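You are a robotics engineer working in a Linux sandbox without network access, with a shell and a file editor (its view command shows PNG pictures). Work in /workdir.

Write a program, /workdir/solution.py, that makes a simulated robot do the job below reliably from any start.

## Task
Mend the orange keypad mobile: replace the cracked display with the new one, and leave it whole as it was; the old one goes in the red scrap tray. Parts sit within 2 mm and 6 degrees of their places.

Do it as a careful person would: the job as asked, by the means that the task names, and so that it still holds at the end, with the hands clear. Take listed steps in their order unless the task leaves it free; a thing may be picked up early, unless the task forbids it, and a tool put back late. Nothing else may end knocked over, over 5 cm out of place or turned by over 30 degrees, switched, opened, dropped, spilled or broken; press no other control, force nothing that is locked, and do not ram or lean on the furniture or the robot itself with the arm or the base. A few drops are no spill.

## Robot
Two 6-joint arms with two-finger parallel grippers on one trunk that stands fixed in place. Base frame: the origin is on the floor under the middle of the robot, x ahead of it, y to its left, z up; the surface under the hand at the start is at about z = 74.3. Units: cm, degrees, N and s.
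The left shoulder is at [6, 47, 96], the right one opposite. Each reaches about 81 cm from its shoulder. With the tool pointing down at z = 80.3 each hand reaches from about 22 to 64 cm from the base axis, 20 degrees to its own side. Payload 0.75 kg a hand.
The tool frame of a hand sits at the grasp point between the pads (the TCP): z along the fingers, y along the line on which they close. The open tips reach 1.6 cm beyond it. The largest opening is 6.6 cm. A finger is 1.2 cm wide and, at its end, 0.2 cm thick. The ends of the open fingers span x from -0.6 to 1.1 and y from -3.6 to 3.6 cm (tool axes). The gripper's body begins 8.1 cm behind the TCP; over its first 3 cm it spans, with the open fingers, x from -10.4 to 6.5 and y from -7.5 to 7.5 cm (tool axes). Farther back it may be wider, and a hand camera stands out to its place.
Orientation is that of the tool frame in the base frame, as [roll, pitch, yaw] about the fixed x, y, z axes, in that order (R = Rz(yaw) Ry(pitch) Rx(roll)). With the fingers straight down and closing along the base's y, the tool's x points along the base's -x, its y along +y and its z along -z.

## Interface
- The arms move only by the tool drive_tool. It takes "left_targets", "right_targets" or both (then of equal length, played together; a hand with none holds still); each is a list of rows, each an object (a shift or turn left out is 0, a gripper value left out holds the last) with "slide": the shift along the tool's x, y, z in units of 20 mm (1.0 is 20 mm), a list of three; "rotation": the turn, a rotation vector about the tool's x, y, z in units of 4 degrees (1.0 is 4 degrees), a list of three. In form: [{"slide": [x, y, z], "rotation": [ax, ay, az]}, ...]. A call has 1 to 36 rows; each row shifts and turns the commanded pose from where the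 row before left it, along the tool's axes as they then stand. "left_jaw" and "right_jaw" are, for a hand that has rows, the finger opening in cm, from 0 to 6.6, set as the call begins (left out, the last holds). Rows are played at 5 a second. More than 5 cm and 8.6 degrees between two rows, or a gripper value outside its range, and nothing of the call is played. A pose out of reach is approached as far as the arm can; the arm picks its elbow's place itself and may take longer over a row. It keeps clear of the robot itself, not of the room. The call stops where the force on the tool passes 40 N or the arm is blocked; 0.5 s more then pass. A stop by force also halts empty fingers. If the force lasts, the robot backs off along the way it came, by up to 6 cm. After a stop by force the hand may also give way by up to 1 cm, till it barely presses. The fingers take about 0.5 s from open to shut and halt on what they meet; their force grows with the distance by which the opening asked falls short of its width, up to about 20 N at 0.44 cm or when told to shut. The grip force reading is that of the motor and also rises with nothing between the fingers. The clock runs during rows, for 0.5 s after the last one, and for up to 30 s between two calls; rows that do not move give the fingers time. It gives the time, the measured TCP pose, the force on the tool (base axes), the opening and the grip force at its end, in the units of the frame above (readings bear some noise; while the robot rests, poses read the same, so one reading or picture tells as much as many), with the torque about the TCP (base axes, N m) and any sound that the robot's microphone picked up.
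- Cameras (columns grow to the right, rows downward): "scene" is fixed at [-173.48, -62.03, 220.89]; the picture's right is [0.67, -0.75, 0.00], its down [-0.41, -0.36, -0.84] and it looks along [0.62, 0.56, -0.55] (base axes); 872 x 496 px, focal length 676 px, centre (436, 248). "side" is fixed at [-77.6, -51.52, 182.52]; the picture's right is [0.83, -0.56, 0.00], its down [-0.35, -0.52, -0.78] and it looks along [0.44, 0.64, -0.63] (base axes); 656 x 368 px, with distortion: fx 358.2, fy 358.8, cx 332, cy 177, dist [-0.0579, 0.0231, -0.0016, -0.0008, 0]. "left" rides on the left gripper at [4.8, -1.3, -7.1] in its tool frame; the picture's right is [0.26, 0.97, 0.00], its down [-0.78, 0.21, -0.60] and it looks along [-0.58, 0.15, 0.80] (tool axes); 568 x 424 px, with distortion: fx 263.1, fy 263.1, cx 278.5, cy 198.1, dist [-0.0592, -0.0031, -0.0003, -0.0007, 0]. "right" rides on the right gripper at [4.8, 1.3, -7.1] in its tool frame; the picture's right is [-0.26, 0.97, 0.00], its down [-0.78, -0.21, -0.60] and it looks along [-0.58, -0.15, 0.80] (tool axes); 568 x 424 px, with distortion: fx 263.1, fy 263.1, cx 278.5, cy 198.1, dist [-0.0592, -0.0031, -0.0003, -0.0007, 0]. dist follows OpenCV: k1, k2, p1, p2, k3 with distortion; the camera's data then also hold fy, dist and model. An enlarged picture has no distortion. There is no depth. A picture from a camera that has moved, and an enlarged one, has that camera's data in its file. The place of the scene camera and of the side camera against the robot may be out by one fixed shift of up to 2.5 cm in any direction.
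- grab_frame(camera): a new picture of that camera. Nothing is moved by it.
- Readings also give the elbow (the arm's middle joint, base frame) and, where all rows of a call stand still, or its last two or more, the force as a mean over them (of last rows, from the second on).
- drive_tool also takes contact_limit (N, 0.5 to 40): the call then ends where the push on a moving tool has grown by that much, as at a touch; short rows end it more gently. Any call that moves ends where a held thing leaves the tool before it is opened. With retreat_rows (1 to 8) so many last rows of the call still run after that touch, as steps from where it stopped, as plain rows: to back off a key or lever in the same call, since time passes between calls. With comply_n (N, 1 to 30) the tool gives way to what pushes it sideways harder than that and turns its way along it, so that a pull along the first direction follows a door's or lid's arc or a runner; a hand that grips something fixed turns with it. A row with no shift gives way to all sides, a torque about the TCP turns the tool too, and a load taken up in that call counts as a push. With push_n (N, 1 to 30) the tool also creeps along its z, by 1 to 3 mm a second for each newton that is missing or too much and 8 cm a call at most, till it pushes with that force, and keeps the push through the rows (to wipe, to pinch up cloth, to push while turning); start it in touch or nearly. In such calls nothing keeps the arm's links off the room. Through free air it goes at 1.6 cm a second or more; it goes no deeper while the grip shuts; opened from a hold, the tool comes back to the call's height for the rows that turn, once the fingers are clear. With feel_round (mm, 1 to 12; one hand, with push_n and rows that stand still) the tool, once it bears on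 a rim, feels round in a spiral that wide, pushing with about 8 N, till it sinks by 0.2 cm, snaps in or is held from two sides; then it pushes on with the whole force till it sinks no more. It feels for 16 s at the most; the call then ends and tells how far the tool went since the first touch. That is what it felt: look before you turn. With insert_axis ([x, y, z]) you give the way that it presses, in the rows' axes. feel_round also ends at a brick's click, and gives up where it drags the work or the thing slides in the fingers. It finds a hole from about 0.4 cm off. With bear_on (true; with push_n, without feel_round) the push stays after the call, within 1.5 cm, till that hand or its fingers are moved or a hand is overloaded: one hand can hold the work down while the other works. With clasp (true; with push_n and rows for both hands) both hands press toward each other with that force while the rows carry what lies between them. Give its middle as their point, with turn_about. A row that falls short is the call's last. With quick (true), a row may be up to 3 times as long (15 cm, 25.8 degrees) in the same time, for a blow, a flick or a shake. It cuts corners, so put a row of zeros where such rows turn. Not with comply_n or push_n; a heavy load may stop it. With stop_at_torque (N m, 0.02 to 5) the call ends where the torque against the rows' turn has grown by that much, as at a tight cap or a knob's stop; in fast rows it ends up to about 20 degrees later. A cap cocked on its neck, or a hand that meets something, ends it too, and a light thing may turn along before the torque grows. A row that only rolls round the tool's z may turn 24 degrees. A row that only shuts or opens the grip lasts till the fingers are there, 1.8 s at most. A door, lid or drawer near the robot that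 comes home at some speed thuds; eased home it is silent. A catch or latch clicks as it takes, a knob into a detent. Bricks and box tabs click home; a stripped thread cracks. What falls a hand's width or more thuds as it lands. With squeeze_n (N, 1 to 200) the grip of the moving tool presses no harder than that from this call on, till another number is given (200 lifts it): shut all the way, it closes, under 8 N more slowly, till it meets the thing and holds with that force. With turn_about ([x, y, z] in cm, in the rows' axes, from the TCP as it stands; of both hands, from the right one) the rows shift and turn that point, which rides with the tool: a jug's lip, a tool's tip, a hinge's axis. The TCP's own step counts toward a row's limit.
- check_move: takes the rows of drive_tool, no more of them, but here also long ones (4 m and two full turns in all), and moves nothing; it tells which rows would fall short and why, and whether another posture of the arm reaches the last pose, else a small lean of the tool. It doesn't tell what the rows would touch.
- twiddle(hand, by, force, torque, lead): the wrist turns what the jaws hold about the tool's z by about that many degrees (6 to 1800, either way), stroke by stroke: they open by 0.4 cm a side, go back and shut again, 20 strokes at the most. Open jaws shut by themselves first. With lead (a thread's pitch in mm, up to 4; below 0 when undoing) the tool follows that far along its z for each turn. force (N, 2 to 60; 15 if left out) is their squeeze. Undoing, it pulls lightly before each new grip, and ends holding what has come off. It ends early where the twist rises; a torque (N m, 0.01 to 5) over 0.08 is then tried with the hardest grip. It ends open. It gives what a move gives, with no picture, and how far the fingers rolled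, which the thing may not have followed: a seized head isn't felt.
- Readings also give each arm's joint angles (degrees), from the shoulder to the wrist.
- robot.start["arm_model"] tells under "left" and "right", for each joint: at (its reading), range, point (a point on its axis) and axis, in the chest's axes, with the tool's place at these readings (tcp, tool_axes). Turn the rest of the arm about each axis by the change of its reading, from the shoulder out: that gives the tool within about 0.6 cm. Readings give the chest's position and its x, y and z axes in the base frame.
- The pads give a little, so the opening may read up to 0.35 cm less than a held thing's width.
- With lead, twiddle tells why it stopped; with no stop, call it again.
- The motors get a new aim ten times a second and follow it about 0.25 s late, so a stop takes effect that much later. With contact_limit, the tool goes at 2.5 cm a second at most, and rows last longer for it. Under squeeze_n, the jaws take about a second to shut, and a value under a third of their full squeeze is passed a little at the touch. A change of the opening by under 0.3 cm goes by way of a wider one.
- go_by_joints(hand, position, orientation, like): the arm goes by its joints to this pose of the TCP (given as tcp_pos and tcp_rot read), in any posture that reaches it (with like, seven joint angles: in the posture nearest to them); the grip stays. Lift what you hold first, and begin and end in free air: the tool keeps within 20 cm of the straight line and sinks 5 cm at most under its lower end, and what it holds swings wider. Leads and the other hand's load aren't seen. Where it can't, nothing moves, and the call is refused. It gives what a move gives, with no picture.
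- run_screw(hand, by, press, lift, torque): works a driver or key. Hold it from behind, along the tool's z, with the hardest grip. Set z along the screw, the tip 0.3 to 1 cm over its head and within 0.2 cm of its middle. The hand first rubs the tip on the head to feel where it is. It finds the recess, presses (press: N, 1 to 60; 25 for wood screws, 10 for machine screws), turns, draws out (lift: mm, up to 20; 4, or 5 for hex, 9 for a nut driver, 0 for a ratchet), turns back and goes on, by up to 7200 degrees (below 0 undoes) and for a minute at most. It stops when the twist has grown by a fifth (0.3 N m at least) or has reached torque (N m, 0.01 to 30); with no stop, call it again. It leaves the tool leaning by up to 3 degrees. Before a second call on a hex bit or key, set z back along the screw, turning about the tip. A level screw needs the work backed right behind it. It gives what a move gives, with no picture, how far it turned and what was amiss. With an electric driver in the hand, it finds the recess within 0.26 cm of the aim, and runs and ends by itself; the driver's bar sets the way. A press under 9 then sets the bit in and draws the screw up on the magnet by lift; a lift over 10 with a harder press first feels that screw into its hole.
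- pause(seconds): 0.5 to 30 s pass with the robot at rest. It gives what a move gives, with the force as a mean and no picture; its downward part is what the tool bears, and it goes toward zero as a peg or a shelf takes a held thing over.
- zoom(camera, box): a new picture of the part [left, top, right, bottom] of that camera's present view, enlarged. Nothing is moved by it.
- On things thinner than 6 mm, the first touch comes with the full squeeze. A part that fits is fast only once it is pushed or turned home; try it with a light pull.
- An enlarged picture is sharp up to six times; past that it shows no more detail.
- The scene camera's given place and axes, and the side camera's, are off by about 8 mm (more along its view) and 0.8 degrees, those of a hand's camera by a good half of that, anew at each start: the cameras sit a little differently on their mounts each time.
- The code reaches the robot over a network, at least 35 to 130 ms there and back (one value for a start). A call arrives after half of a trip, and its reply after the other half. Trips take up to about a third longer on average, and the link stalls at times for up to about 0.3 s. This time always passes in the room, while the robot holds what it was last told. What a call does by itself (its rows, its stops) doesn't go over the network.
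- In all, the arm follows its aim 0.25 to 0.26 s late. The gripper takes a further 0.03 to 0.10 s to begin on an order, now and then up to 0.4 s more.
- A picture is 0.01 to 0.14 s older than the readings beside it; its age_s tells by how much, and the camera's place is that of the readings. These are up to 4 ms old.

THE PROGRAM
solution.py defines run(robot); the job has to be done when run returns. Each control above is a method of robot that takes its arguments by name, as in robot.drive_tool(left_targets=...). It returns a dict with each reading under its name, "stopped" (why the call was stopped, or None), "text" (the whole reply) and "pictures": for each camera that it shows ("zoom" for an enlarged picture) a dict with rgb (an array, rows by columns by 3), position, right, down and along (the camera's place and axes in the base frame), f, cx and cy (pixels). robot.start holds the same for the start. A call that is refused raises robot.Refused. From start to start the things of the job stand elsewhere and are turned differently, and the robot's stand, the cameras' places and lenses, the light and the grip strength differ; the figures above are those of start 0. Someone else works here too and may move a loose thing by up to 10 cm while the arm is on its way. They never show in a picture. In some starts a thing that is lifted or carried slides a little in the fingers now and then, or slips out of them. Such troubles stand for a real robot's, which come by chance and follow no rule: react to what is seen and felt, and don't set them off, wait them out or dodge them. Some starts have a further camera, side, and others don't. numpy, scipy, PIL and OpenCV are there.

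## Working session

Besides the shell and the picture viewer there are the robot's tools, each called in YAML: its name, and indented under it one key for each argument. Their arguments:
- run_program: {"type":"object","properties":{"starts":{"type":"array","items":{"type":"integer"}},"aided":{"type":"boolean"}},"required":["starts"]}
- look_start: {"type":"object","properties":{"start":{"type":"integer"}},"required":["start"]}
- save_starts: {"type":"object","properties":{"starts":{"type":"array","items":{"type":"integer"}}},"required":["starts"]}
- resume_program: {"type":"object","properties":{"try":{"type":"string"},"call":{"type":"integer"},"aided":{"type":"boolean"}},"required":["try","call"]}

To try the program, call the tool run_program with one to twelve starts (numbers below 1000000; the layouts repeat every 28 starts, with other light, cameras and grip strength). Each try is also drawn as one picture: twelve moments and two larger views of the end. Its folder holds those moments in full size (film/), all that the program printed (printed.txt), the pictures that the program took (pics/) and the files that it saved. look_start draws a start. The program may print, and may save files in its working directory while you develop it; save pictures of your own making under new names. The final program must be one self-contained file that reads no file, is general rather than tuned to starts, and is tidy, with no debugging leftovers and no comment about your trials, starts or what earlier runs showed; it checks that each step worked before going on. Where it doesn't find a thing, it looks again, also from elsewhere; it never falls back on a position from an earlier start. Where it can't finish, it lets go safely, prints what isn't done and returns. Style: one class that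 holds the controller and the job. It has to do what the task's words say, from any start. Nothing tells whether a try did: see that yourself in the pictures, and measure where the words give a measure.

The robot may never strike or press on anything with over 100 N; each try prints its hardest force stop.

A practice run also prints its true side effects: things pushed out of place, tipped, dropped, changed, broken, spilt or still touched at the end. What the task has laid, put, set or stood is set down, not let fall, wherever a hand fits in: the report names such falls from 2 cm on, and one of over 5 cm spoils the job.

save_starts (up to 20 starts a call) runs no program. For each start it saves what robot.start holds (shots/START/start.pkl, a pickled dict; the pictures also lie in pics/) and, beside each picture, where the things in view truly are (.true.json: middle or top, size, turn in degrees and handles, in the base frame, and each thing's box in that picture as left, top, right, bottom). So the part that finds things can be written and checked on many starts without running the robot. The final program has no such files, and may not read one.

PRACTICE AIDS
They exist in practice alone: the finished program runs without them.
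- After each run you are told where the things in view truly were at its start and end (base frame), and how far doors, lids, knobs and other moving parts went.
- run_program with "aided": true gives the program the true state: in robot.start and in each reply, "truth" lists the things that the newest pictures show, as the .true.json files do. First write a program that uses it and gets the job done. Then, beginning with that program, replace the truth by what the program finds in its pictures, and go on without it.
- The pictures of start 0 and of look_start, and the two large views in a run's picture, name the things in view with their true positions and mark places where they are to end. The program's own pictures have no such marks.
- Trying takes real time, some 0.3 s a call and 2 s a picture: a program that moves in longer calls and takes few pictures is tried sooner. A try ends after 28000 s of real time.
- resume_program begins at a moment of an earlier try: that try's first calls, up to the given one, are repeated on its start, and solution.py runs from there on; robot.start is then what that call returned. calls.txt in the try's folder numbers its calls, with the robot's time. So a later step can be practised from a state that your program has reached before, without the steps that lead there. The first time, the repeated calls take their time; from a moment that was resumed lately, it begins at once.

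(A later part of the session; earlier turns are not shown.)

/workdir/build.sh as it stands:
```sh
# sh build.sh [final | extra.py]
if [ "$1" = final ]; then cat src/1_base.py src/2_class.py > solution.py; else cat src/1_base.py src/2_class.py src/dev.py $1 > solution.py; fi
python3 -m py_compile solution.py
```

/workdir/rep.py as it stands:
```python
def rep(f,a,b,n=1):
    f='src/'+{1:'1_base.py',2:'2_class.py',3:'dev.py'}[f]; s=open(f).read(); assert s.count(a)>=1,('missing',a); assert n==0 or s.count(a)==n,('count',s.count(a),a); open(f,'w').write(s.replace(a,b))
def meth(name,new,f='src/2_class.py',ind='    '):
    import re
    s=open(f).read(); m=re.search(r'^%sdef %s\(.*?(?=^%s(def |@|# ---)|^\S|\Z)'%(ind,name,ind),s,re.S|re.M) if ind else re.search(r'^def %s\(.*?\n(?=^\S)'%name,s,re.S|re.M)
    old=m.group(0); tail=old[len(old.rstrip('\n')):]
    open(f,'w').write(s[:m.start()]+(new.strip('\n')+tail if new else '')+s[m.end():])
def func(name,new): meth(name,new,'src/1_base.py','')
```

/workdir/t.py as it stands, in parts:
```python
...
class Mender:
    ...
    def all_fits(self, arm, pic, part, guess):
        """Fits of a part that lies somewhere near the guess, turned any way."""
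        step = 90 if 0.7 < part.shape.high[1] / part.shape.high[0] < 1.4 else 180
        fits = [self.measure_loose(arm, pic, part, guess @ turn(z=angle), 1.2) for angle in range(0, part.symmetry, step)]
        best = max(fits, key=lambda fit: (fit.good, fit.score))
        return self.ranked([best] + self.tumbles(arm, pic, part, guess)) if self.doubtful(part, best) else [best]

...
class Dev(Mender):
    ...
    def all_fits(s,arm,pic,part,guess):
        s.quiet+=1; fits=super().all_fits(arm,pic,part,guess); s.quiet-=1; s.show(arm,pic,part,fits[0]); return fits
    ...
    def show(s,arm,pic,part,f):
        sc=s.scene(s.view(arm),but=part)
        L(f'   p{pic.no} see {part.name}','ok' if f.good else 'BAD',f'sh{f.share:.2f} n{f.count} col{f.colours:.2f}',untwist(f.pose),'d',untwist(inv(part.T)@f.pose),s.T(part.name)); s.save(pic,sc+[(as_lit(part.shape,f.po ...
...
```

```bash
cd /workdir && sed -n 830,1250p src/2_class.py
```

```text
        """The cost of a grip for being like one that failed, in the fingers' places and in the arm's pose."""
        places = 4 * (grip.turn == failed.turn) * np.exp(-(norm((grip.middle - failed.middle)[:2]) / 1.2) ** 2)
        return places + (grip.arm is failed.arm) * max(1.5 - norm(gap(grip.T, failed.T)) / 30, 0)

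    def free_spots(self, part, heights):
        """Poses in which a part would lie on bare mat with room round it, and what each costs."""
        taken = np.uint8((heights > MAT + 0.05) | (self.roughness() > 0.3)) | self.off_mat
        room = cv2.distanceTransform(np.uint8(heights < MAT + 0.05), cv2.DIST_L2, 3) * CELL
        poses, costs = [], []
        for angle, extra in ((0, 0), (90, 2.5), (-90, 2.5)):
            half = np.abs(rotation_by((0, 0, angle)) @ part.shape.high)[:2] + 0.35
            footprint = np.ones(2 * (half[::-1] / CELL).round().astype(int) + 1)
            free = cv2.dilate(taken, footprint, borderValue=1)[::3, ::3] == 0
            places, tight = MAP[::3, ::3][free], np.maximum(1.2 - cv2.erode(room, footprint)[::3, ::3][free], 0)
            spots = np.tile(shift(z=MAT) @ turn(z=angle), (len(places), 1, 1))
            spots[:, :2, 3] = places[:, :2]
            poses.append(spots)
            # Beyond the jig the arms have little reach to spare, and cover and frame need it most.
            beyond = (places[:, 1] > 2) * (1.0 + 1.5 * bool(part.clicks))
            costs.append(extra + beyond + 0.7 * tight + 0.12 * norm(places[:, :2] - part.T[:2, 3], axis=1))
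        return np.vstack(poses), np.concatenate(costs)

    def goals(self, part, place, heights):
        if place == 'seat':
            return part.seat[None], np.zeros(1)
        if place == 'mat':
            return self.free_spots(part, heights)
        offsets = [(x, y, angle) for x in (0, -0.8, 0.8, -1.6, 1.6) for y in (0, -0.4, 0.4) for angle in (0, 90, 180, 270)]
        poses = [self.parts['tray'].T @ shift(x, y, TRAY_FLOOR) @ turn(z=angle) for x, y, angle in offsets]
        return np.array(poses), np.array([0.6 * np.hypot(x, y) for x, y, _ in offsets])

    def best_move(self, part, grips, place, spots, costs, heights):
        best = None
        for grip in grips:
            if not len(spots) or best and best.cost <= grip.cost + costs.min():
                break
            poses = spots @ grip.tilt
            roll = np.abs(self.joints(grip.arm, poses @ grip.T)[:, 5] - self.joints(grip.arm, part.T @ grip.T)[5])
            total = grip.cost + costs + self.cost(grip, poses, heights, place == 'seat')
            total += np.where(roll > 135, np.inf, roll / 60)
            if total.min() < (best.cost if best else np.inf):
                best = Record(grip=grip, goal=poses[total.argmin()], place=place, cost=total.min())
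        return best

    def plan(self, part, place, reserved=()):
        """The next move that brings a part to its place: straight there, or to a spot from which it can go on."""
        heights = grown(self.heights(part, reserved), 0.35)
        move = self.best_move(part, self.takes(part, place == 'seat'), place,
                              *self.goals(part, place, heights), heights)
        if place == 'mat' or move and move.cost < 9:
            return move
        spots, costs = self.free_spots(part, heights)
        onward = np.full(len(spots), np.inf)
        for grip in self.grips(part, in_phone=True):
            poses, extra = self.goals(part, place, heights)
            there = self.cost(grip, poses, heights, place == 'seat') + extra
            if len(spots) and np.isfinite(there.min()):
                roll = self.joints(grip.arm, spots @ grip.T)[:, 5] - self.joints(grip.arm, poses[there.argmin()] @ grip.T)[5]
                total = grip.cost + there.min() + self.cost(grip, spots, heights, False)
                onward = np.minimum(onward, np.where(np.abs(roll) > 120, np.inf, total))
        usable = np.isfinite(onward)
        relay = self.best_move(part, self.takes(part, False), 'mat', spots[usable],
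                               (costs + onward)[usable], heights)
        return relay if relay and (not move or relay.cost + 3 < move.cost) else move

    def reservations(self, part):
        """Room on the mat that has to stay free: for the displays on their way, and for larger parts still to come."""
        reserved = []

        def keep(other, T, margin):
            lo, hi = other.shape.low - margin, other.shape.high + margin
            reserved.append((shape([block('mat', (lo[0], hi[0]), (lo[1], hi[1]), (0, 0.9))], 90), T))

        new, tray = self.parts['new'], self.parts['tray']
        if new.place in ('loose', 'mat') and part is not new:
            keep(new, new.T, 1.3)
        if part.name not in STACK:
            return reserved
        for other, place in ((self.parts['old'], 'tray'), (new, 'seat')):
            if other.place not in (place, 'lost') and tray.place != 'lost':
                move = self.plan(other, place)
                if move and move.place == 'mat':
                    keep(other, move.goal, 1.3)
                    break
        for other in (self.parts[name] for name in STACK[STACK.index(part.name) + 1:]):
            if other.place == 'seat' and other.shape.high[0] > part.shape.high[0]:
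                move = self.plan(other, 'mat', reserved)
                if move:
                    keep(other, move.goal, 1.0)
        return reserved

    # ---------------------------------------------------------------- handling parts

    def pick(self, part, grip, leeway):
        """Takes a part and lifts it. Returns False, with nothing touched, if it lies too far from where it was thought."""
        arm, planned, opening = grip.arm, part.T, grip.width + grip.room
        self.travel(arm, shift(z=2 if part.place == 'seat' else 3.2) @ part.T @ grip.T, opening)
        if part.place == 'seat':
            self.inspect(arm, part)
        else:
            whole = self.overview(arm)
            fit = self.measure_loose(arm, self.close_up(arm, part, 1.0), part, part.T, 0.8)
            if fit.share < 0.82:
                fit = self.likelier(part, fit, self.measure_loose(arm, whole, part, part.T, 3))
            if not fit.good:
                self.lose(part, 'is not where it was')
            part.T = fit.pose
        change = gap(planned, part.T)
        if norm(change[:3]) > 0.6 * leeway or norm(change[3:]) > 7 * leeway:
            return False
        part.failed.append(grip)
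        for attempt in range(3):
            self.reach_round(arm, part, part.T @ grip.T)
            self.relax(arm, 0, 5)
            # If the hand has sagged meanwhile, the fingertips would meet the phone before the part is in its seat.
            if attempt == 2 or part.name not in SMALL or gap(part.T @ grip.T, self.tip(arm))[2] > -0.25:
                break
            self.relax(arm, opening)
        if abs(arm.opening - grip.width + 0.08) > 0.25:
            self.relax(arm, opening)
            if part.name in SMALL and part.place == 'loose':
                self.lose(part, 'does not lie as it seemed to')
            raise RuntimeError(f'the fingers missed the {part.title}')
        grasp = inv(self.tip(arm)) @ part.T
        arm.held, arm.gripped, arm.grasp = part, arm.opening, shift(y=-apply(grasp, grip.middle)[1]) @ grasp
        arm.hold, was, part.place, part.grip = self.command(arm, arm.q), part.place, 'hand', grip
        # Its own catch may hold though no snap was heard, and its pop must not be put down to the one under it.
        self.clicks += self.clicks == part.clicks - 1
        height, clicks = self.tip(arm)[2, 3], self.clicks
        if not self.lift(arm, 0.8) or self.clicks < clicks - 1:
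            self.lower(arm, height + PROUD)
            self.let_go(arm, was)
            raise RuntimeError(f'the {part.title} does not come free by itself')
        if part.clicks:
            self.clicks = min(self.clicks, part.clicks - 1)
        part.failed.clear()
        self.measure_held(arm)
        return True

    def reach_round(self, arm, part, goal):
        """Lowers the open fingers round a part; round a thin one, till their tips touch what is under them."""
        # On the main board the tips come down on the board itself, so they feel how high it lies.
        feels = part.name == 'board' and part.place == 'loose'
        # The lower finger has to come down outside a leaning part's low side, which overhangs, and slide in under it.
        inward = goal[2, 1] * np.r_[unit(goal[:2, 1]), 0] * (abs(goal[2, 1]) > 0.25)
        goal, before = shift(*-0.9 * inward) @ goal, np.inf
        self.glide(arm, [shift(z=1.4) @ goal], 0.5)
        for attempt in range(4):
            over = self.settle(arm, goal)
            if -0.17 < over < (0.7 if feels else 0.3) and norm(gap(goal, self.tip(arm))[:2]) < 0.3:
                break
            if attempt == 3 or min(over, before) > 0.4 and abs(over - before) < 0.1:
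                raise RuntimeError(f'the fingers do not get to the {part.title}')
            before = over
        close = self.depth(self.heights(), goal, finger_points(arm.opening)) > -0.15
        if (part.low < 0.2 or inward.any()) and over < 0.11 and close:
            self.swing(arm, goal[2, 3] - 0.3, 0.1, 2)
        elif feels and over > 0.2:
            part.T = shift(z=over) @ part.T
        if inward.any():
            self.glide(arm, [shift(*0.9 * inward) @ self.tip(arm)], 0.2)

    @staticmethod
    def landmarks(part):
        """Points on the jig's rim that a picture of a part's seat should take in."""
        return [(part.seat[0, 3] + x, y, 0) for x in (-3, 3) for y in (-3.8, 3.8)]

    def carry(self, arm, goal):
        """Lifts the held part and carries it to above a pose, as low as what lies on the way allows."""
        part = arm.held
        hand = apply(inv(arm.grasp), np.vstack([finger_points(arm.opening), HAND_BODY]))
        heights = grown(self.heights(part), 0.7)
        # The phone's pins stand over its shell, and on its way the arm keeps its height to a centimetre only.
        heights[heights > 0.8] = np.maximum(heights[heights > 0.8], 1.3)
        heights = np.maximum(heights, MAT + 1.6)
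        way = gap(part.T, goal)
        count = int(max(norm(way[:2]), norm(way[3:]) / 6)) + 2
        poses = np.array([between(part.T, goal, share) for share in np.linspace(0, 1, count)])
        z = poses[:, 2, 3] + self.depth(heights, poses, np.vstack([part.hull, hand])) + CLEARANCE
        poses[:, 2, 3] = [z[max(i - 1, 0):i + 4].max() for i in range(count)]
        tips = poses @ inv(arm.grasp)
        if poses[0, 2, 3] > part.T[2, 3] + 0.2:
            self.glide(arm, tips[:1], 0.7)
            if poses[0, 2, 3] > part.T[2, 3] + 0.25 and not self.lift(arm, poses[0, 2, 3] - part.T[2, 3]):
                raise RuntimeError(f'the {part.title} is caught')
        self.glide(arm, tips[1:], 1.3)

    def let_go(self, arm, place):
        part, arm.held = arm.held, None
        part.place = place
        self.relax(arm, arm.gripped + (0.8 if part.name in ('old', 'new') else 1.0), 4)
        self.rise(arm, 2)

    def set_down(self, arm, goal, place):
        """Lowers the held part onto the mat or the tray's floor, lets go and checks that it lies there."""
        part = arm.held
        self.measure_held(arm)
        if self.settle(arm, shift(z=-0.1) @ goal @ inv(arm.grasp), 0.3) > 0.8:
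            self.clutter[height_map([(part.shape, part.T)]) > MAT] = 1
            raise RuntimeError(f'something is in the way under the {part.title}')
        if part.name in SMALL and slope(goal) > 20:
            return self.let_go(arm, 'lost')
        self.let_go(arm, place)
        pic = self.close_up(arm, part, 0.8)
        fit = self.measure(arm, pic, part, [part.T, goal], (0.4, 0.4, 0.2, 2, 2, 4), 0.5, (0, -4, 4))
        if not fit.good or slope(goal) > 5:
            fit = self.measure_loose(arm, pic, part, part.T, 0.8)
        if not fit.good:
            self.lose(part, 'does not lie where it was set down')
        part.T = fit.pose

    def put_on_mat(self, arm, goal):
        """Sets the held part down at the goal, or at another spot if that is no longer free."""
        part = arm.held
        for _ in range(3):
            if goal is not None:
                self.carry(arm, goal)
                self.overview(arm)
            heights = grown(self.heights(part), 0.35)
            spots, costs = self.free_spots(part, heights)
            if goal is not None and any(norm(gap(spot, goal)[:2]) < 0.8 for spot in spots):
                return self.set_down(arm, goal, 'mat')
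            grip = Record(**{**vars(part.grip), 'T': inv(arm.grasp)})
            move = self.best_move(part, [grip], 'mat', spots, costs, heights)
            if move is None:
                break
            goal = move.goal
        raise RuntimeError(f'there is no room on the mat for the {part.title}')

    def put_in_tray(self, arm, goal):
        part, tray = arm.held, self.parts['tray']
        self.carry(arm, shift(z=0.01) @ goal)
        self.glide(arm, [shift(z=tray.T[2, 3] + tray.shape.high[2] + 1 - part.T[2, 3]) @ self.tip(arm)])
        pic = self.photograph(arm)
        self.fix(arm, pic, 0.6)
        fit = self.measure_loose(arm, pic, tray, tray.T, 1.2)
        if not fit.good or fit.share < 0.6:
            self.lose(tray, 'is not where it was')
        goal, tray.T = fit.pose @ inv(tray.T) @ goal, fit.pose
        self.glide(arm, [shift(z=part.T[2, 3] - goal[2, 3]) @ goal @ inv(arm.grasp)], 0.5)
        self.set_down(arm, goal, 'tray')

    def misfit(self, part, T=None):
        """How far a part is off its seat: sideways at its worst corner, and the heights of middle and top corner."""
        corners = box_corners(part.shape.low, part.shape.high * (1, 1, 0)) * (1, 1, 0)
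        error = apply(inv(part.seat) @ (part.T if T is None else T), corners) - corners
        return Record(side=norm(error[:, :2], axis=1).max(), height=error[:, 2].mean(), top=error[:, 2].max())

    def sight_seat(self, arm):
        pic = self.close_up(arm, arm.held, 0.3, self.landmarks(arm.held))
        if not self.fix(arm, pic):
            self.fix(arm, self.photograph(arm), 0.6)
        self.measure_held(arm, pic)

    def insert(self, arm):
        """Lowers the held part into its seat; where it lands on the rim, lifts it, looks again and tries anew."""
        part = arm.held
        if part.long:
            # A long part hides the jig, so the last look at that is taken from beside it.
            for y in np.copysign(4.5, part.T[1, 3]) * np.array([1, -1]):
                beside = shift(y=y) @ part.seat
                if np.isfinite(self.strain(arm, beside @ inv(arm.grasp))):
                    self.carry(arm, beside)
                    self.overview(arm)
                    break
        self.carry(arm, part.seat)
        self.sight_seat(arm)
        for attempt in range(10):
            angle = np.radians(137 * attempt)
            aside = 0.08 * (attempt > 1) * np.array([np.cos(angle), np.sin(angle)])
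            home = part.seat @ inv(arm.grasp)
            self.settle(arm, shift(*aside, part.rim + 0.15) @ home, 0.05)
            if self.lower(arm, home[2, 3] - 0.05) < part.rim - 0.1 and part.clicks:
                self.bear_down(arm, 0.3)
            self.sight_seat(arm)
            miss = self.misfit(part)
            # Where the fingertips meet the phone first, a part that is past the rim has to do the last bit by itself.
            low = miss.height < min(0.24 + PROUD * bool(part.clicks) + 0.06 * attempt, part.rim - 0.1)
            if miss.side < 0.2 and low or part.clicks and self.clicks >= part.clicks:
                self.let_go(arm, 'loose')
                part.unchecked = True
                self.inspect(arm, part)
                return
            self.lift(arm, max(part.rim + 0.9 - miss.height, 0.4))
        raise RuntimeError(f'the {part.title} does not go into its seat')

    def click_home(self, part):
        """Presses frame or cover home with both fingertips. If it stays high, what is under it has to be checked."""
        top = part.seat[2, 3] + (part.shape.high[2] if part.name == 'cover' else 1.15)
        heights = grown(self.heights(), 0.35)
        for x in (0.9, 1.6) if part.name == 'frame' else (0, -2.5, 2.5):
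            point = shift(x, 0, top + 0.1)
            grips = [Record(arm=arm, T=hand_pose(direction, lean), cost=abs(lean - 15) / 12 + (arm is not self.active))
                     for arm in self.arms for direction in (0, 180) for lean in LEANS[:5]]
            grip = min(grips, key=lambda g: g.cost + self.cost(g, point[None], heights, True)[0])
            arm = grip.arm
            self.travel(arm, shift(z=2) @ point @ grip.T, 4.2)
            self.inspect(arm, part)
            if part.place != 'seat':
                return
            self.settle(arm, point @ grip.T, 0.15)
            for degrees in (0.3, 0.8, 1.4, 2.2):
                if self.clicks < part.clicks or degrees < 2:
                    self.bear_down(arm, degrees)
            self.rise(arm, 1.5, 0.3)
            if self.clicks >= part.clicks:
                part.T, part.unchecked, self.clicks = part.seat, False, part.clicks
                return
        # The snap may have gone unheard.
        self.check_seat(part, PROUD)
        if part.place == 'seat':
            self.clicks = part.clicks
        else:
            for name in ['board'] if part.name == 'frame' else SMALL:
                self.parts[name].unchecked = True

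    def back_off(self):
        """After a failed step: sets down what the hand still holds, opens it and takes it up."""
        arm = self.active
        for attempt in range(4 if arm else 0):
            try:
                if arm.held and attempt == 0:
                    self.put_on_mat(arm, None)
                elif arm.held:
                    part = arm.held
                    self.lower(arm, self.tip(arm)[2, 3] + self.depth(self.heights(part), part.T, part.hull))
                    self.let_go(arm, 'lost')
                self.relax(arm, max(arm.opening, arm.gripped + 0.6))
                self.rise(arm, max(3.5 - self.tip(arm)[2, 3], 0.5))
                return self.take_aim(arm)
            except (RuntimeError, self.robot.Refused) as trouble:
                print(f'Backing off: {trouble}.')

    # ---------------------------------------------------------------- the job

    def bring(self, part, place):
        """One move of a part toward its place."""
        for leeway in (1, 1, 2, 4):
            move = self.plan(part, place, self.reservations(part)) or self.plan(part, place)
            if move is None and part.place == 'seat':
                raise RuntimeError(f'there is no way to move the {part.title}')
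            if move is None:
                self.lose(part, 'cannot be taken as it seems to lie')
            if self.pick(part, move.grip, leeway):
                break
        else:
            self.lose(part, 'seems to lie otherwise at each look')
        if move.place == 'seat':
            self.insert(move.grip.arm)
        elif move.place == 'tray':
            self.put_in_tray(move.grip.arm, move.goal)
        else:
            self.put_on_mat(move.grip.arm, move.goal)

    def unfinished(self):
        """The parts that are not yet as they are to end, in the order of the work."""
        return [part for part in (self.parts[name] for name in ['old', 'new'] + STACK[::-1])
                if part.place != ('tray' if part.name == 'old' else 'seat') or self.clicks < part.clicks
                or part.unchecked]

    @staticmethod
    def on_jig(part):
        points = apply(part.T, part.hull)
        return part.place == 'seat' or ((np.abs(points[:, :2]) < (8.8, 3.8)).all(1) & (points[:, 2] > -0.5)).any()

    def step(self):
        """Does the next thing that the state of the work calls for."""
        for thing in self.parts.values():
            if thing.place == 'lost' and (thing.name != 'tray' or self.parts['old'].place != 'tray'):
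                return self.find(thing)
        part, frame = self.unfinished()[0], self.parts['frame']
        if part.place == 'seat' and part.clicks:
            return self.click_home(part)
        in_the_way = [other for other in map(self.parts.get, ABOVE[part.name]) if self.on_jig(other)]
        if not in_the_way and part.place == 'seat' and part.unchecked:
            part.checks += 1
            return self.check_seat(part, min(0.5 + 0.2 * part.checks, 1.1) * part.rim)
        if not in_the_way:
            return self.bring(part, 'tray' if part.name == 'old' else 'seat')
        # A frame that is not held by its catch would come up with the parts in its pockets.
        if in_the_way[0].name in SMALL and frame.place == 'seat' and self.clicks < frame.clicks:
            return self.click_home(frame)
        return self.bring(in_the_way[0], 'mat')

    def mend(self):
        self.find_phone()
        self.survey()
        failures = 0
        for _ in range(STEPS):
            if not self.unfinished():
                return
            try:
                self.step()
            except (RuntimeError, self.robot.Refused) as trouble:
                print(f'Trying again: {trouble}.')
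                self.back_off()
                failures += 1
                if failures > FAILURES:
                    raise
        raise RuntimeError('the work does not get on')

    def work(self):
        try:
            self.mend()
            print('The new display is in, the phone is closed and the cracked display lies in the tray.')
        except (RuntimeError, self.robot.Refused) as trouble:
            left = ', '.join(part.title for part in self.unfinished())
            print(f'Not finished: {trouble}. Not in place: {left or "nothing"}.')
        try:
            self.back_off()
            if self.active:
                self.retire(self.active)
        except (RuntimeError, self.robot.Refused) as trouble:
            print(f'The hand could not be taken clear: {trouble}.')


def run(robot):
    Mender(robot).work()
```

```bash
cd /workdir && cat src/dev.py src/x_tumble.py && cat dev/lean.py && cat sm.py v.sh w.sh
```

```text
# ================= development wrapper
import pickle,time,builtins,traceback
np.set_printoptions(precision=2,suppress=True,linewidth=220)
def L(*a):
    with open('log.txt','a') as f: builtins.print(*a,file=f)
def print(*a): builtins.print(*a); L('PRINT',*a)
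WORDS=(('cover','back cover'),('frame','middle frame'),('board','main board'),('battery','battery'),('speaker','speaker'),('camera','camera module'),('old','cracked'),('new','new display'),('shell','front shell'),('tray','scrap tray'))
class Spy:
    def __init__(s,r): s.r=r; s.start=r.start; s.Refused=r.Refused; s.n=0; s.last=r.start; s.time=0; s.truth=r.start.get('truth'); s.shot=None
    def __getattr__(s,name):
        f=getattr(s.r,name)
        def call(**k):
            s.n+=1; r=f(**k); s.time=r.get('time',s.time)
            if name in ('grab_frame','zoom'): s.shot=list(r['pictures'].values())[0]; s.truth=r.get('truth')
            else: s.last=r
            extra=[l[:250] for l in r['text'].split('\n') if l.startswith(('heard','stopped','row')) ]
            if r.get('stopped') or extra: L('  !',s.time,r.get('stopped'),extra)
            return r
        return call
def overlay(pic,scene,moving,text):
    im=np.clip(pic.rgb,0,255).astype(np.uint8).copy()
    for c in cv2.findContours(pic.hidden,cv2.RETR_LIST,cv2.CHAIN_APPROX_SIMPLE)[0]: cv2.polylines(im,[c],True,(120,120,0))
    e=visible_edges(pic,scene,moving)
    if len(e.X):
        r,found,_=edge_offsets(pic,e,2)
        for uv,g in zip(e.uv,found&(abs(r)<1)): cv2.circle(im,tuple(int(v) for v in uv.round()),1,(0,255,0) if g else (255,0,255),-1)
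    cv2.putText(im,text,(3,14),0,.5,(255,255,0)); return im
class Dev(Mender):
    def __init__(s,robot):
        s.nv=0; s.moves=[]; s.origin=None; super().__init__(Spy(robot))
        t=s.true().get('shell'); s.origin=t and t['centre']
    def true(s):
        tr=s.robot.truth; out={}
        for t in (tr.get('things',[]) if isinstance(tr,dict) else tr or []):
            for key,word in WORDS:
                if 'centre' in t and word in t['name']: out[key]=t
        return out
    def T(s,name):
        t=s.true().get(name); o=s.origin
        if not t or not o: return ''
        return f"TRUE {o[1]-t['centre'][1]:.1f},{t['centre'][0]-o[0]:.1f} z{t['foot_top_z'][0]-76.3:.1f}..{t['foot_top_z'][1]-76.3:.1f} y{t['yaw']+90:.0f} t{t.get('tilt')}"
    def state(s): return dict(estimate=s.estimate,covariance=s.covariance,arms=[{k:(v.name if k=='held' and v else v) for k,v in vars(a).items()} for a in s.arms],active=s.active and s.active.side,
        parts={n:dict(T=p.T,place=p.place,**({'grip':{**vars(p.grip),'arm':p.grip.arm.side}} if hasattr(p,'grip') else {})) for n,p in s.parts.items()},ribs=s.ribs.astype('f2'),clutter=s.clutter.astype('f2'),mat_seen=s.mat_seen,off_mat=s.off_mat,clicks=s.clicks)
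    def photograph(s,arm,box=None):
        pic=super().photograph(arm,box); s.nv+=1; pic.no=s.nv; shot=dict(s.robot.shot); shot['rgb']=cv2.imencode('.png',shot['rgb'])[1]
        import zlib; open(f'p{s.nv:03d}.pkl','wb').write(zlib.compress(pickle.dumps(dict(shot=shot,side=arm.side,state=s.state(),truth=s.true(),origin=s.origin)),1))
        return pic
    def save(s,pic,scene,moving,tag): cv2.imwrite(f'v{pic.no:03d}{tag}.jpg',overlay(pic,scene,moving,f'{pic.no} {tag}')[:,:,::-1])
    def fix(s,arm,pic,span=None,guess=None):
        before=s.tip(arm); ok=super().fix(arm,pic,span,guess); sc=s.scene(s.view(arm)); mv=[0]+[i+1 for i,p in enumerate(s.known()) if p.place=='seat']
        e=visible_edges(pic,sc,mv); n=0
        if len(e.X): r,f,_=edge_offsets(pic,e,2); n=int((f&(abs(r)<1)).sum())
        L(f'   p{pic.no} fix',arm.side[0],'ok' if ok else 'FAILED',f'{n}/{len(e.X)} jump',gap(before,s.tip(arm)),'tip',s.tip(arm)[:3,3]); s.save(pic,sc,mv,'fix'); return ok
    def measure(s,arm,pic,part,*a,**k):
        f=super().measure(arm,pic,part,*a,**k)
        return f if s.quiet else s.show(arm,pic,part,f)
    quiet=0
    def all_fits(s,arm,pic,part,guess):
        s.quiet+=1; fits=super().all_fits(arm,pic,part,guess); s.quiet-=1; s.show(arm,pic,part,fits[0]); return fits
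    def study(s,part):
        L('  study',part.name); s.quiet+=1; t=time.process_time()
        try: super().study(part)
        finally: s.quiet-=1
        L('  studied',apply(part.T,part.middle),'up',part.T[:3,2],'t%.0f'%slope(part.T),s.T(part.name),'cpu %.0f'%(time.process_time()-t))
    def show(s,arm,pic,part,f):
        sc=s.scene(s.view(arm),but=part)
        L(f'   p{pic.no} see {part.name}','ok' if f.good else 'BAD',f'sh{f.share:.2f} n{f.count} col{f.colours:.2f}',untwist(f.pose),'d',untwist(inv(part.T)@f.pose),s.T(part.name)); s.save(pic,sc+[(as_lit(part.shape,f.pose),s.view(arm)@f.pose)],[len(sc)],part.name); return f
    def calibrate(s,arm):
        m=arm.mount; ok=super().calibrate(arm); L('mount',arm.side,ok,arm.mount[:3,3]-m[:3,3]); return ok
    def glide(s,arm,goals,step=1.5,opening=None):
        q0=arm.q; super().glide(arm,goals,step,opening); e=gap(goals[-1],s.tip(arm))
        s.moves.append((arm.side,step,bool(arm.held),q0,s.joints(arm,goals[-1]),arm.q,inverse(arm,arm.aim),e))
    def play(s,arm,commands,opening=None):
        q0=arm.q; super().play(arm,commands,opening)
        if len(commands)==1: s.steps.append((arm.side,commands[0]-q0-sag(q0),arm.q-q0))
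        if s.verbose and arm.held: L('      ->',untwist(inv(arm.held.seat)@arm.held.T),'did',arm.q-q0,'F',s.robot.last[arm.side+'_force'][2])
    steps=[]
    verbose=False
    def insert(s,arm):
        L('  insert',s.robot.time); s.verbose=True
        try: return super().insert(arm)
        finally: s.verbose=False
    def pick(s,part,grip,leeway):
        L(f'== pick {part.name} from {part.place} t={s.robot.time} call {s.robot.n} cpu {time.process_time():.0f}',grip.arm.side,'at',grip.T[:3,3],'dir %.0f lean %.0f cost %.1f'%(heading(grip.T),np.degrees(np.arcsin(grip.T[2,0])),grip.cost))
        ok=super().pick(part,grip,leeway); a=grip.arm
        if ok: L('  held w',a.opening,'grasp off',untwist(grip.T@a.grasp),'clicks',s.clicks)
        return ok
    def relax(s,arm,opening=None,rows=3):
        super().relax(arm,opening,rows)
        if opening==0: L('  shut w',arm.opening,'tip',s.tip(arm)[:3,3])
    def settle(s,arm,goal,*a,**k):
        n=s.robot.n; m=super().settle(arm,goal,*a,**k); L('     settle',s.robot.n-n,gap(goal,s.tip(arm))); return m
    def carry(s,arm,goal): L('  carry to',untwist(goal)); super().carry(arm,goal)
    def let_go(s,arm,place): L('  let go',untwist(arm.held.T),'F',s.robot.last[arm.side+'_force']); super().let_go(arm,place)
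    def bear_down(s,arm,d): super().bear_down(arm,d); L('  bear',d,'tip',s.tip(arm)[:3,3],'F',s.robot.last[arm.side+'_force'],'clicks',s.clicks)
    def check_seat(s,part,t): L('  check',part.name,s.robot.time); super().check_seat(part,t); L('  checked',part.place)
    def take_aim(s,arm):
        t,T=s.robot.time,s.tip(arm); super().take_aim(arm); L('  aim %.1f s'%(s.robot.time-t),gap(T,s.tip(arm)))
    def dump(s):
        for a in s.arms: L(a.side,'leads',a.leads[0],a.leads[1])
        pickle.dump(s.steps,open('steps.pkl','wb'))
        L('END t',s.robot.time,'calls',s.robot.n,'pics',s.nv,'cpu %.0f'%time.process_time(),'jig',s.estimate[:4]); pickle.dump((s.moves,s.state()),open('moves.pkl','wb'))
def run(robot):
    S=Dev(robot)
    try: S.work()
    except Exception: print(traceback.format_exc())
    finally: S.dump()

import random
FAILURES=34; STEPS=200
class Drop(Dev):
    """lets parts fall where they cross the jig's edge"""
    def __init__(s,robot):
        s.rng=random.Random(int(abs(robot.start['left_tcp_pos'][0])*1000)+SEED); s.last=None; s.count={}; s.carrying=False; s.real=0; super().__init__(robot)
    def carry(s,arm,goal):
        s.carrying=True
        try: super().carry(arm,goal)
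        finally: s.carrying=False
    def let_go(s,arm,place):
        if place!='mat' or arm.held.name!=s.last or arm.held.name not in s.inward: s.last=None
        super().let_go(arm,place)
    inward=set()
    def back_off(s):
        s.real+=1
        if s.real-sum(s.count.values())>8: raise RuntimeError('too many real failures')
        super().back_off()
    def play(s,arm,commands,opening=None):
        part=arm.held
        if s.carrying and part and len(commands)>3 and part.name!=s.last and part.name in ONLY and s.count.get(part.name,0)<2:
            P=np.array([(s.tip(arm,q=q-sag(q))@arm.grasp)[:2,3] for q in commands]); out=(abs(P)-(8.8,3.8)); half=part.shape.high[:2][out.argmax(1)]; d=out.max(1)
            want=s.rng.uniform(-.35,.8)*half; k=int(abs(d-want).argmin())
            if abs(d-want)[k]<.8 and k<len(commands)-1 and True:
                s.count[part.name]=s.count.get(part.name,0)+1; s.last=part.name
                if d[-1]<d[0]: s.inward.add(part.name)
                super().play(arm,commands[:k+1]); L('  DROP',part.name,untwist(part.T)); arm.held=None
                super().play(arm,commands[k:k+1],arm.gripped+0.5); arm.hold=s.command(arm,arm.q); s.relax(arm,None,2); s.relax(arm,0.0001,2)
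                s.take_aim(arm); s.photograph(arm); L('  LANDED',part.name,s.T(part.name)); s.lose(part,'was dropped')
        super().play(arm,commands,opening)
    def back_off(s): Dev.back_off(s)
    def mend(s):
        s.find_phone(); s.survey(); s.bring(s.parts['cover'],'mat')
        for name in ORDER:
            part=s.parts[name]; fails=0; s.last=None; s.count[name]=1
            if part.place!='seat': continue
            for i in range(14):
                try:
                    if part.place=='lost': s.find(part)
                    elif i and part.place=='seat': break
                    else: s.bring(part,'seat' if i else 'mat')
                except RuntimeError as e:
                    print(f'Trying again: {e}.'); s.back_off(); fails+=1+2*('nowhere' in str(e))
                    if fails>5: break
            print('RESULT',name,part.place,i)
SEED=2; ONLY=SMALL; ORDER=['camera','speaker','battery']*2
def run(robot):
    S=Drop(robot)
    try: S.work()
    except Exception: print(traceback.format_exc())
    finally: S.dump()
def truth_line(pic,name):
    t=pic.truth.get(name); o=pic.origin
    return f"T {o[1]-t['centre'][1]:.1f},{t['centre'][0]-o[0]:.1f} top{t['foot_top_z'][1]-76.3:.1f} t{t.get('tilt')}" if t else 'unseen'
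def replay_spots(run,name,limit=6,first=0,show=None):
    import re
    lines=open(f'runs/{run}/log.txt').read().split('\n'); done=0
    wholes=[int(m[1]) for l in lines for m in [re.match(r'\s+p(\d+) fix',l)] if m]
    for no in wholes:
        if no<first: continue
        S,arm,pic=load(run,no); part=S.parts[name]
        if part.place!='lost' or pic.f[0]>400: continue
        S.fix(arm,pic,0.8); n=[no]
        def close_up(arm,part,margin=0,also=()):
            n[0]+=1
            p=load(run,n[0])[2]
            return p if p.f[0]>300 and n[0] not in wholes else pic
        S.close_up=close_up; t=time.time()
        f=S.spot(arm,pic,part)
        print(run,no,'%.0fs'%(time.time()-t),truth_line(pic,name),f and (f'sh{f.share:.2f} n{f.count} col{f.colours:.2f} sure={f.sure}',apply(f.pose,part.middle).round(1),'up',f.pose[:3,2].round(1)))
        done+=1
        if done>=limit: break
import sys,glob,re
for d in sorted(glob.glob(f'runs/{sys.argv[1]}*'),key=lambda d:d):
    out=[];cur=None
    for l in open(d+'/log.txt'):
        if l.startswith('== pick'):
            w=l.split(); m=re.search(r'(left|right).*dir (\S+) lean (\S+) cost (\S+)',l)
            cur=[f'{w[2][:4]}<{w[4][0]} {m[1][0]}{m[3]}'+(f' c{m[4]}' if float(m[4])>3 else ''),0,0,False,'']; out.append(cur)
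        elif cur is None:
            if 'PRINT' in l or 'False' in l: out.append([l.strip()[:60],0,0,False,''])
        elif l.startswith('  insert'): cur[3]=True
        elif 'settle' in l: cur[2 if cur[3] else 1]+=1
        elif 'PRINT Try' in l or 'PRINT Back' in l or 'PRINT Not' in l: cur[4]+=' !'+l.split(': ',1)[1].strip()[:45]
        elif 'heard' in l: cur[4]+=' '+re.search(r"heard: ([^']*)",l)[1]
        elif l.startswith('END'): out.append([' '.join(l.split()[:9]),0,0,False,''])
    def dull(c): return len(sys.argv)<3 and not c[0].startswith('END') and '<l' not in c[0][1:].replace('new<l','') and ' c' not in c[0] and c[1]<=2 and c[2]<=1 and c[4] in ('',' pop',' snap')
    print(d[5:],len(out)-1,'picks:',' | '.join(c[0]+(f' s{c[1]}' if c[1]>2 else '')+(f' in{c[2]}' if c[3] else '')+c[4] for c in out if not dull(c)))
# sh v.sh RUN 'start pattern' 'end pattern' [max lines] [grep -v args]
awk -v a="$2" -v b="$3" -v m="${4:-60}" '!f&&index($0,a){f=1;print;next} f{print; if(index($0,b))exit}' runs/$1/log.txt | grep -v -e '->' ${5:+-e "$5"} | head -${4:-60} | sed 's/  */ /g; s/ d \[.*TRUE/ T/; s/ d \[.*//; s/ F \[.*, / F/; s/\[ /[/g; s/ call [0-9]* cpu [0-9]*//; s/None //; s/\([ []-\?\)0\./\1./g' | cut -c1-120
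# like v.sh, but keeps only the last 'see' line of each picture and drops good fixes
awk -v a="$2" -v b="$3" '!f&&index($0,a){f=1;print;next} f{print; if(index($0,b))exit}' runs/$1/log.txt | grep -v -e '->' -e 'fix . ok' -e '  aim ' | python3 -c "
import sys,re
out=[]
for l in sys.stdin:
    m=re.match(r'\s+(p\d+) see (\w+) \w+ sh(\S+) n(\d+) col(\S+)',l)
    if m:
        sc=float(m[3])+.5*float(m[5])
        if out and out[-1][0]==m[1]:
            if sc>out[-1][1]: out[-1]=(m[1],sc,l)
            continue
        out.append((m[1],sc,l))
    else: out.append((None,0,l))
for o in out: sys.stdout.write(o[2])
" | head -${4:-40} | sed 's/  */ /g; s/ d \[.*TRUE/ T/; s/ d \[.*//; s/ F \[.*, / F/; s/\[ /[/g; s/ call [0-9]* cpu [0-9]*//; s/None //; s/\([ []-\?\)0\./\1./g; s/PRINT Trying again/!!/' | cut -c1-120
```

```bash
cd /workdir && python3 - <<'E'
from rep import *
rep(3,"s.quiet+=1; fits=super().all_fits(arm,pic,part,guess); s.quiet-=1; s.show(arm,pic,part,fits[0]); return fits","""s.quiet+=1
        try: fits=super().all_fits(arm,pic,part,guess)
        finally: s.quiet-=1
        s.show(arm,pic,part,fits[0]); return fits""")
E
sh build.sh src/x_tumble.py
```

```text
(no output)
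```

run_program:
  starts: [46,47]
  aided: true

```text
start 46: the program ran to its end; ended at 1602 s after 1103 calls; force stops 1, the hardest at 40 N; side effects: none; picture: runs/040_start46/film.png
truly, at the start (base frame, cm): new display middle [49.2, -11.6, 75.1], turned -95.0 degrees; front shell middle [45.0, 4.0, 76.9], turned -90.0 degrees; grey middle frame middle [45.0, 4.0, 77.3], turned -90.0 degrees; orange back cover middle [45.0, 4.0, 78.2], turned -90.0 degrees; red scrap tray top [32.0, -16.0, 74.7], turned -93.0 degrees; white spray pump middle [28.5, -34.3, 78.7], turned -90.0 degrees; red scrap tray middle [32.0, -16.0, 75.5], turned -93.0 degrees; yellow cloth middle [46.0, -37.5, 75.5]
truly, at the end (base frame, cm): new display middle [49.2, -11.6, 75.1], turned -95.0 degrees; blue main board middle [45.0, 4.0, 77.4], turned -90.0 degrees; green phone battery middle [39.1, 5.6, 75.4], turned -89.0 degrees; black speaker box middle [45.0, 0.5, 77.8], turned 90.0 degrees; camera module middle [30.0, -7.7, 74.8], turned -1.0 degrees; front shell middle [45.0, 4.0, 76.9], turned -90.0 degrees; grey middle frame middle [45.0, 4.0, 77.3], turned -90.0 degrees; orange back cover middle [35.3, 5.8, 74.7], turned -87.0 degrees; red scrap tray top [32.0, -16.0, 74.7], turned -93.0 degrees; white spray pump middle [28.5, -34.3, 78.7], turned -90.0 degrees; yellow cloth middle [46.0, -37.5, 75.5]; red scrap tray middle [32.0, -16.0, 75.5], turned -93.0 degrees
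Trying again: the camera module was dropped.
Trying again: the right arm was stopped.
RESULT camera lost 13
Trying again: the speaker was dropped.
Trying again: the speaker does not go into its seat.
RESULT speaker seat 4
Trying again: the battery was dropped.
Trying again: the battery is not where it was.
Trying again: the battery is not where it was.
Trying again: the battery is not where it was.
Trying again: the battery is not where it was.
Trying again: the battery is not where it was.
RESULT battery lost 10
Trying again: the speaker was dropped.
Trying again: the fingers do not get to the speaker.
Trying again: the speaker does not lie as it seemed to.
RESULT speaker seat 9
The new display is in, the phone is closed and the cracked display lies in the tray.

start 47: the program ran to its end; ended at 1154 s after 834 calls; force stops 0; side effects: none; picture: runs/040_start47/film.png
truly, at the start (base frame, cm): new display middle [52.8, -20.7, 75.1], turned -100.0 degrees; front shell middle [45.0, -1.0, 76.9], turned -90.0 degrees; grey middle frame middle [45.0, -1.0, 77.3], turned -90.0 degrees; orange back cover middle [45.0, -1.0, 78.2], turned -90.0 degrees; red scrap tray top [32.0, -21.0, 74.7], turned -93.0 degrees; white spray pump middle [28.5, -39.3, 78.7], turned -90.0 degrees; yellow cloth middle [46.0, -42.5, 75.5]; red scrap tray middle [32.0, -21.0, 75.5], turned -93.0 degrees; phone repair leaflet middle [74.1, -10.1, 87.3], turned -82.0 degrees; white tray middle [67.8, -53.0, 75.5], turned -90.0 degrees
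truly, at the end (base frame, cm): new display middle [52.8, -20.7, 75.1], turned -100.0 degrees; blue main board middle [45.0, -1.0, 77.4], turned -90.0 degrees; green phone battery middle [45.0, 1.8, 77.8], turned -90.0 degrees; black speaker box middle [45.0, -4.5, 77.8], turned -90.0 degrees; camera module middle [44.9, -6.2, 77.8], turned -90.0 degrees; front shell middle [45.0, -1.0, 76.9], turned -90.0 degrees; grey middle frame middle [45.0, -1.0, 77.3], turned -90.0 degrees; orange back cover middle [36.0, 0.5, 74.7], turned -89.0 degrees; red scrap tray top [32.0, -21.0, 74.7], turned -93.0 degrees; white spray pump middle [28.5, -39.3, 78.7], turned -90.0 degrees; red scrap tray middle [32.0, -21.0, 75.5], turned -93.0 degrees; yellow cloth middle [46.0, -42.5, 75.5]
Trying again: the camera module was dropped.
RESULT camera seat 3
Trying again: the speaker was dropped.
RESULT speaker seat 3
Trying again: the battery was dropped.
RESULT battery seat 7
Trying again: the camera module was dropped.
RESULT camera seat 6
Trying again: the speaker was dropped.
RESULT speaker seat 3
Trying again: the battery was dropped.
RESULT battery seat 7
The new display is in, the phone is closed and the cracked display lies in the tray.
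```

```bash
cd /workdir && grep -e DROP -e LANDED -e stud -e RESULT -e '== pick' -e 'PRINT Try' -e 'let go' runs/040_start46/log.txt | sed 's/  */ /g; s/ F \[.*//; s/ call [0-9]* cpu [0-9]*//' | cut -c1-130
```

```text
== pick cover from seat t=68.0 left at [-0. -0. 0.4] dir 0 lean 15 cost 0.0
 let go [-1.49 -8.82 -1.86 -0.39 0.11 -0.05]
== pick camera from seat t=90.8 left at [-0.08 -0. 0.67] dir 0 lean 15 cost 0.0
 DROP camera [ 6.62 -3.82 2.36 0.43 0.17 -0.23]
 LANDED camera TRUE 6.7,-7.8 z-2.0..-1.1 y0 t0
PRINT Trying again: the camera module was dropped.
 study camera
 studied [ 6.83 -7.97 -1.51] up [ 0.03 0.03 -1. ] t178 TRUE 6.7,-7.8 z-2.0..-1.1 y0 t0 cpu 5
== pick camera from loose t=138.4 right at [-0.02 0. 0.55] dir -90 lean 42 cost 20.8
PRINT Trying again: the right arm was stopped.
== pick camera from loose t=166.5 right at [-0.01 0. 0.54] dir -90 lean 32 cost 27.4
 let go [ 9.68 -7.31 -1.1 -113.46 0.51 -0.2 ]
 study camera
 studied [ 9.26 -7.55 -1.53] up [ 0.02 1. -0. ] t90 TRUE 9.8,-7.3 z-2.0..-0.8 y90 t90 cpu 8
== pick camera from loose t=226.1 right at [-0.02 0. 0.55] dir -90 lean 68 cost 9.5
== pick camera from loose t=237.8 right at [-0. 0. 0.54] dir -90 lean 68 cost 9.2
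 let go [ 7.52 -6.65 -1.83 -33.44 -0.26 0.16]
 study camera
 studied [ 7.64 -7.24 -1.55] up [ 0.03 0.01 -1. ] t178 TRUE 7.6,-7.0 z-2.0..-1.1 y269 t180 cpu 10
== pick camera from loose t=297.9 right at [ 0.02 -0. 0.55] dir 90 lean 42 cost 20.6
 let go [ 7.06 -17.73 -1.34 102.83 -0.09 1. ]
 study camera
 studied [ 6.98 -18.03 -1.54] up [ 0.02 -1. 0.02] t89 TRUE 7.0,-18.2 z-2.0..-0.8 y90 t90 cpu 9
== pick camera from loose t=370.4 left at [ 0.01 -0. 0.54] dir -90 lean 68 cost 10.0
 let go [ 5.15 -13.73 -1.79 -27.25 27.39 -86.71]
 study camera
 studied [ 5.56 -13.57 -1.54] up [ 0.03 0.02 -1. ] t178 TRUE 5.4,-13.5 z-2.0..-1.1 y180 t0 cpu 6
== pick camera from loose t=435.7 right at [-0.08 -0.02 0.55] dir -0 lean 32 cost 19.8
 let go [ 8.61 -11.8 -1.26 -0.7 -113.93 0.05]
 study camera
 studied [ 8.68 -12.05 -1.41] up [ 0.99 -0.01 0.1 ] t84 TRUE 8.5,-11.9 z-2.0..-0.8 y89 t90 cpu 10
== pick camera from loose t=510.9 right at [-0.08 0.01 0.54] dir 180 lean 58 cost 6.5
 let go [ 11.64 -14.88 -1.88 -0.6 23.23 -0.57]
PRINT RESULT camera lost 13
== pick speaker from seat t=548.0 right at [0. 0. 0.67] dir 180 lean 15 cost 0.0
 DROP speaker [ 5.33 -3.85 2.45 0.58 -0.05 -0.2 ]
 LANDED speaker TRUE 7.6,-6.6 z-2.0..-1.0 y191 t0
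PRINT Trying again: the speaker was dropped.
== pick speaker from loose t=591.9 left at [0. 0. 0.71] dir 180 lean 20 cost 8.3
PRINT Trying again: the speaker does not go into its seat.
 let go [10.55 -7.06 -1.93 -0.15 0.38 -0.69]
== pick speaker from mat t=802.0 left at [0. 0. 0.67] dir 0 lean 15 cost 0.0
 let go [ 3.38 -0.06 1.09 -0.61 -0.76 0.11]
PRINT RESULT speaker seat 4
== pick battery from seat t=874.2 left at [-0. -0. 0.69] dir 0 lean 15 cost 0.0
 DROP battery [-0.49 -3.31 2.46 0.67 0.76 -0.42]
 LANDED battery TRUE -0.5,-5.8 z-2.0..0.6 y0 t156
PRINT Trying again: the battery was dropped.
 study battery
 studied [-0.88 -6.03 -0.85] up [ 0.02 -0.4 -0.91] t156 TRUE -0.5,-5.8 z-2.0..0.6 y0 t156 cpu 26
== pick battery from loose t=946.8 right at [0.01 1. 0.57] dir 90 lean 72 cost 16.0
PRINT Trying again: the battery is not where it was.
 study battery
 studied [-0.8 -5.99 -0.73] up [ 0.03 -0.4 -0.91] t156 TRUE -0.5,-5.8 z-2.0..0.6 y0 t156 cpu 24
== pick battery from loose t=1024.3 right at [0.02 1. 0.57] dir 90 lean 72 cost 16.1
PRINT Trying again: the battery is not where it was.
 study battery
 studied [-0.83 -6.01 -0.82] up [ 0.02 -0.41 -0.91] t156 TRUE -0.5,-5.8 z-2.0..0.6 y0 t156 cpu 20
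== pick battery from loose t=1090.5 right at [0.01 1. 0.57] dir 90 lean 72 cost 16.1
PRINT Trying again: the battery is not where it was.
 study battery
 studied [-0.81 -6.02 -0.69] up [ 0.02 -0.41 -0.91] t156 TRUE -0.5,-5.8 z-2.0..0.6 y0 t156 cpu 29
== pick battery from loose t=1161.1 right at [0.01 1. 0.57] dir 90 lean 72 cost 16.1
PRINT Trying again: the battery is not where it was.
 study battery
 studied [-0.83 -5.99 -0.78] up [ 0.02 -0.4 -0.91] t156 TRUE -0.5,-5.8 z-2.0..0.6 y0 t156 cpu 29
== pick battery from loose t=1244.8 right at [0.02 1. 0.57] dir 90 lean 72 cost 16.1
PRINT Trying again: the battery is not where it was.
PRINT RESULT battery lost 10
== pick speaker from seat t=1270.9 right at [0. 0. 0.67] dir 180 lean 15 cost 0.0
 DROP speaker [ 5.49 -4.08 2.23 0.25 0.25 0.15]
 LANDED speaker TRUE 5.4,-5.3 z-2.0..-0.3 y252 t143
PRINT Trying again: the speaker was dropped.
 study speaker
 studied [ 5.31 -5.59 -0.92] up [ 0.13 0.03 -0.99] t173 TRUE 5.4,-5.3 z-2.0..-0.3 y252 t143 cpu 12
== pick speaker from loose t=1350.9 left at [0. 0.07 0.57] dir 180 lean 42 cost 18.3
PRINT Trying again: the fingers do not get to the speaker.
== pick speaker from loose t=1381.9 left at [0. 0.03 0.55] dir 180 lean 42 cost 23.1
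== pick speaker from loose t=1383.7 left at [0. 0.02 0.55] dir 180 lean 52 cost 23.9
PRINT Trying again: the speaker does not lie as it seemed to.
 study speaker
 studied [ 5.6 -5.42 -1.59] up [-0. -0.05 -1. ] t177 TRUE 5.6,-5.5 z-2.0..-1.0 y252 t180 cpu 10
== pick speaker from loose t=1447.8 left at [0. 0.01 0.54] dir 180 lean 42 cost 29.1
 let go [ 7.45 -11.96 -1.07 0.18 103.33 -0.18]
 study speaker
 studied [ 8.58 -12.29 -1.3 ] up [ 1. 0.01 -0.01] t90 TRUE 8.4,-11.9 z-2.0..-0.5 y180 t90 cpu 10
== pick speaker from loose t=1510.6 right at [0. 0.01 0.55] dir 180 lean 48 cost 6.6
 let go [ 8.15 -8.16 -1.91 -10.28 10.56 89.66]
== pick speaker from mat t=1549.5 right at [-0. -0. 0.67] dir 180 lean 15 cost 0.0
 let go [ 3.43 -0.06 1.04 -0.23 -0.68 0.04]
PRINT RESULT speaker seat 9
```

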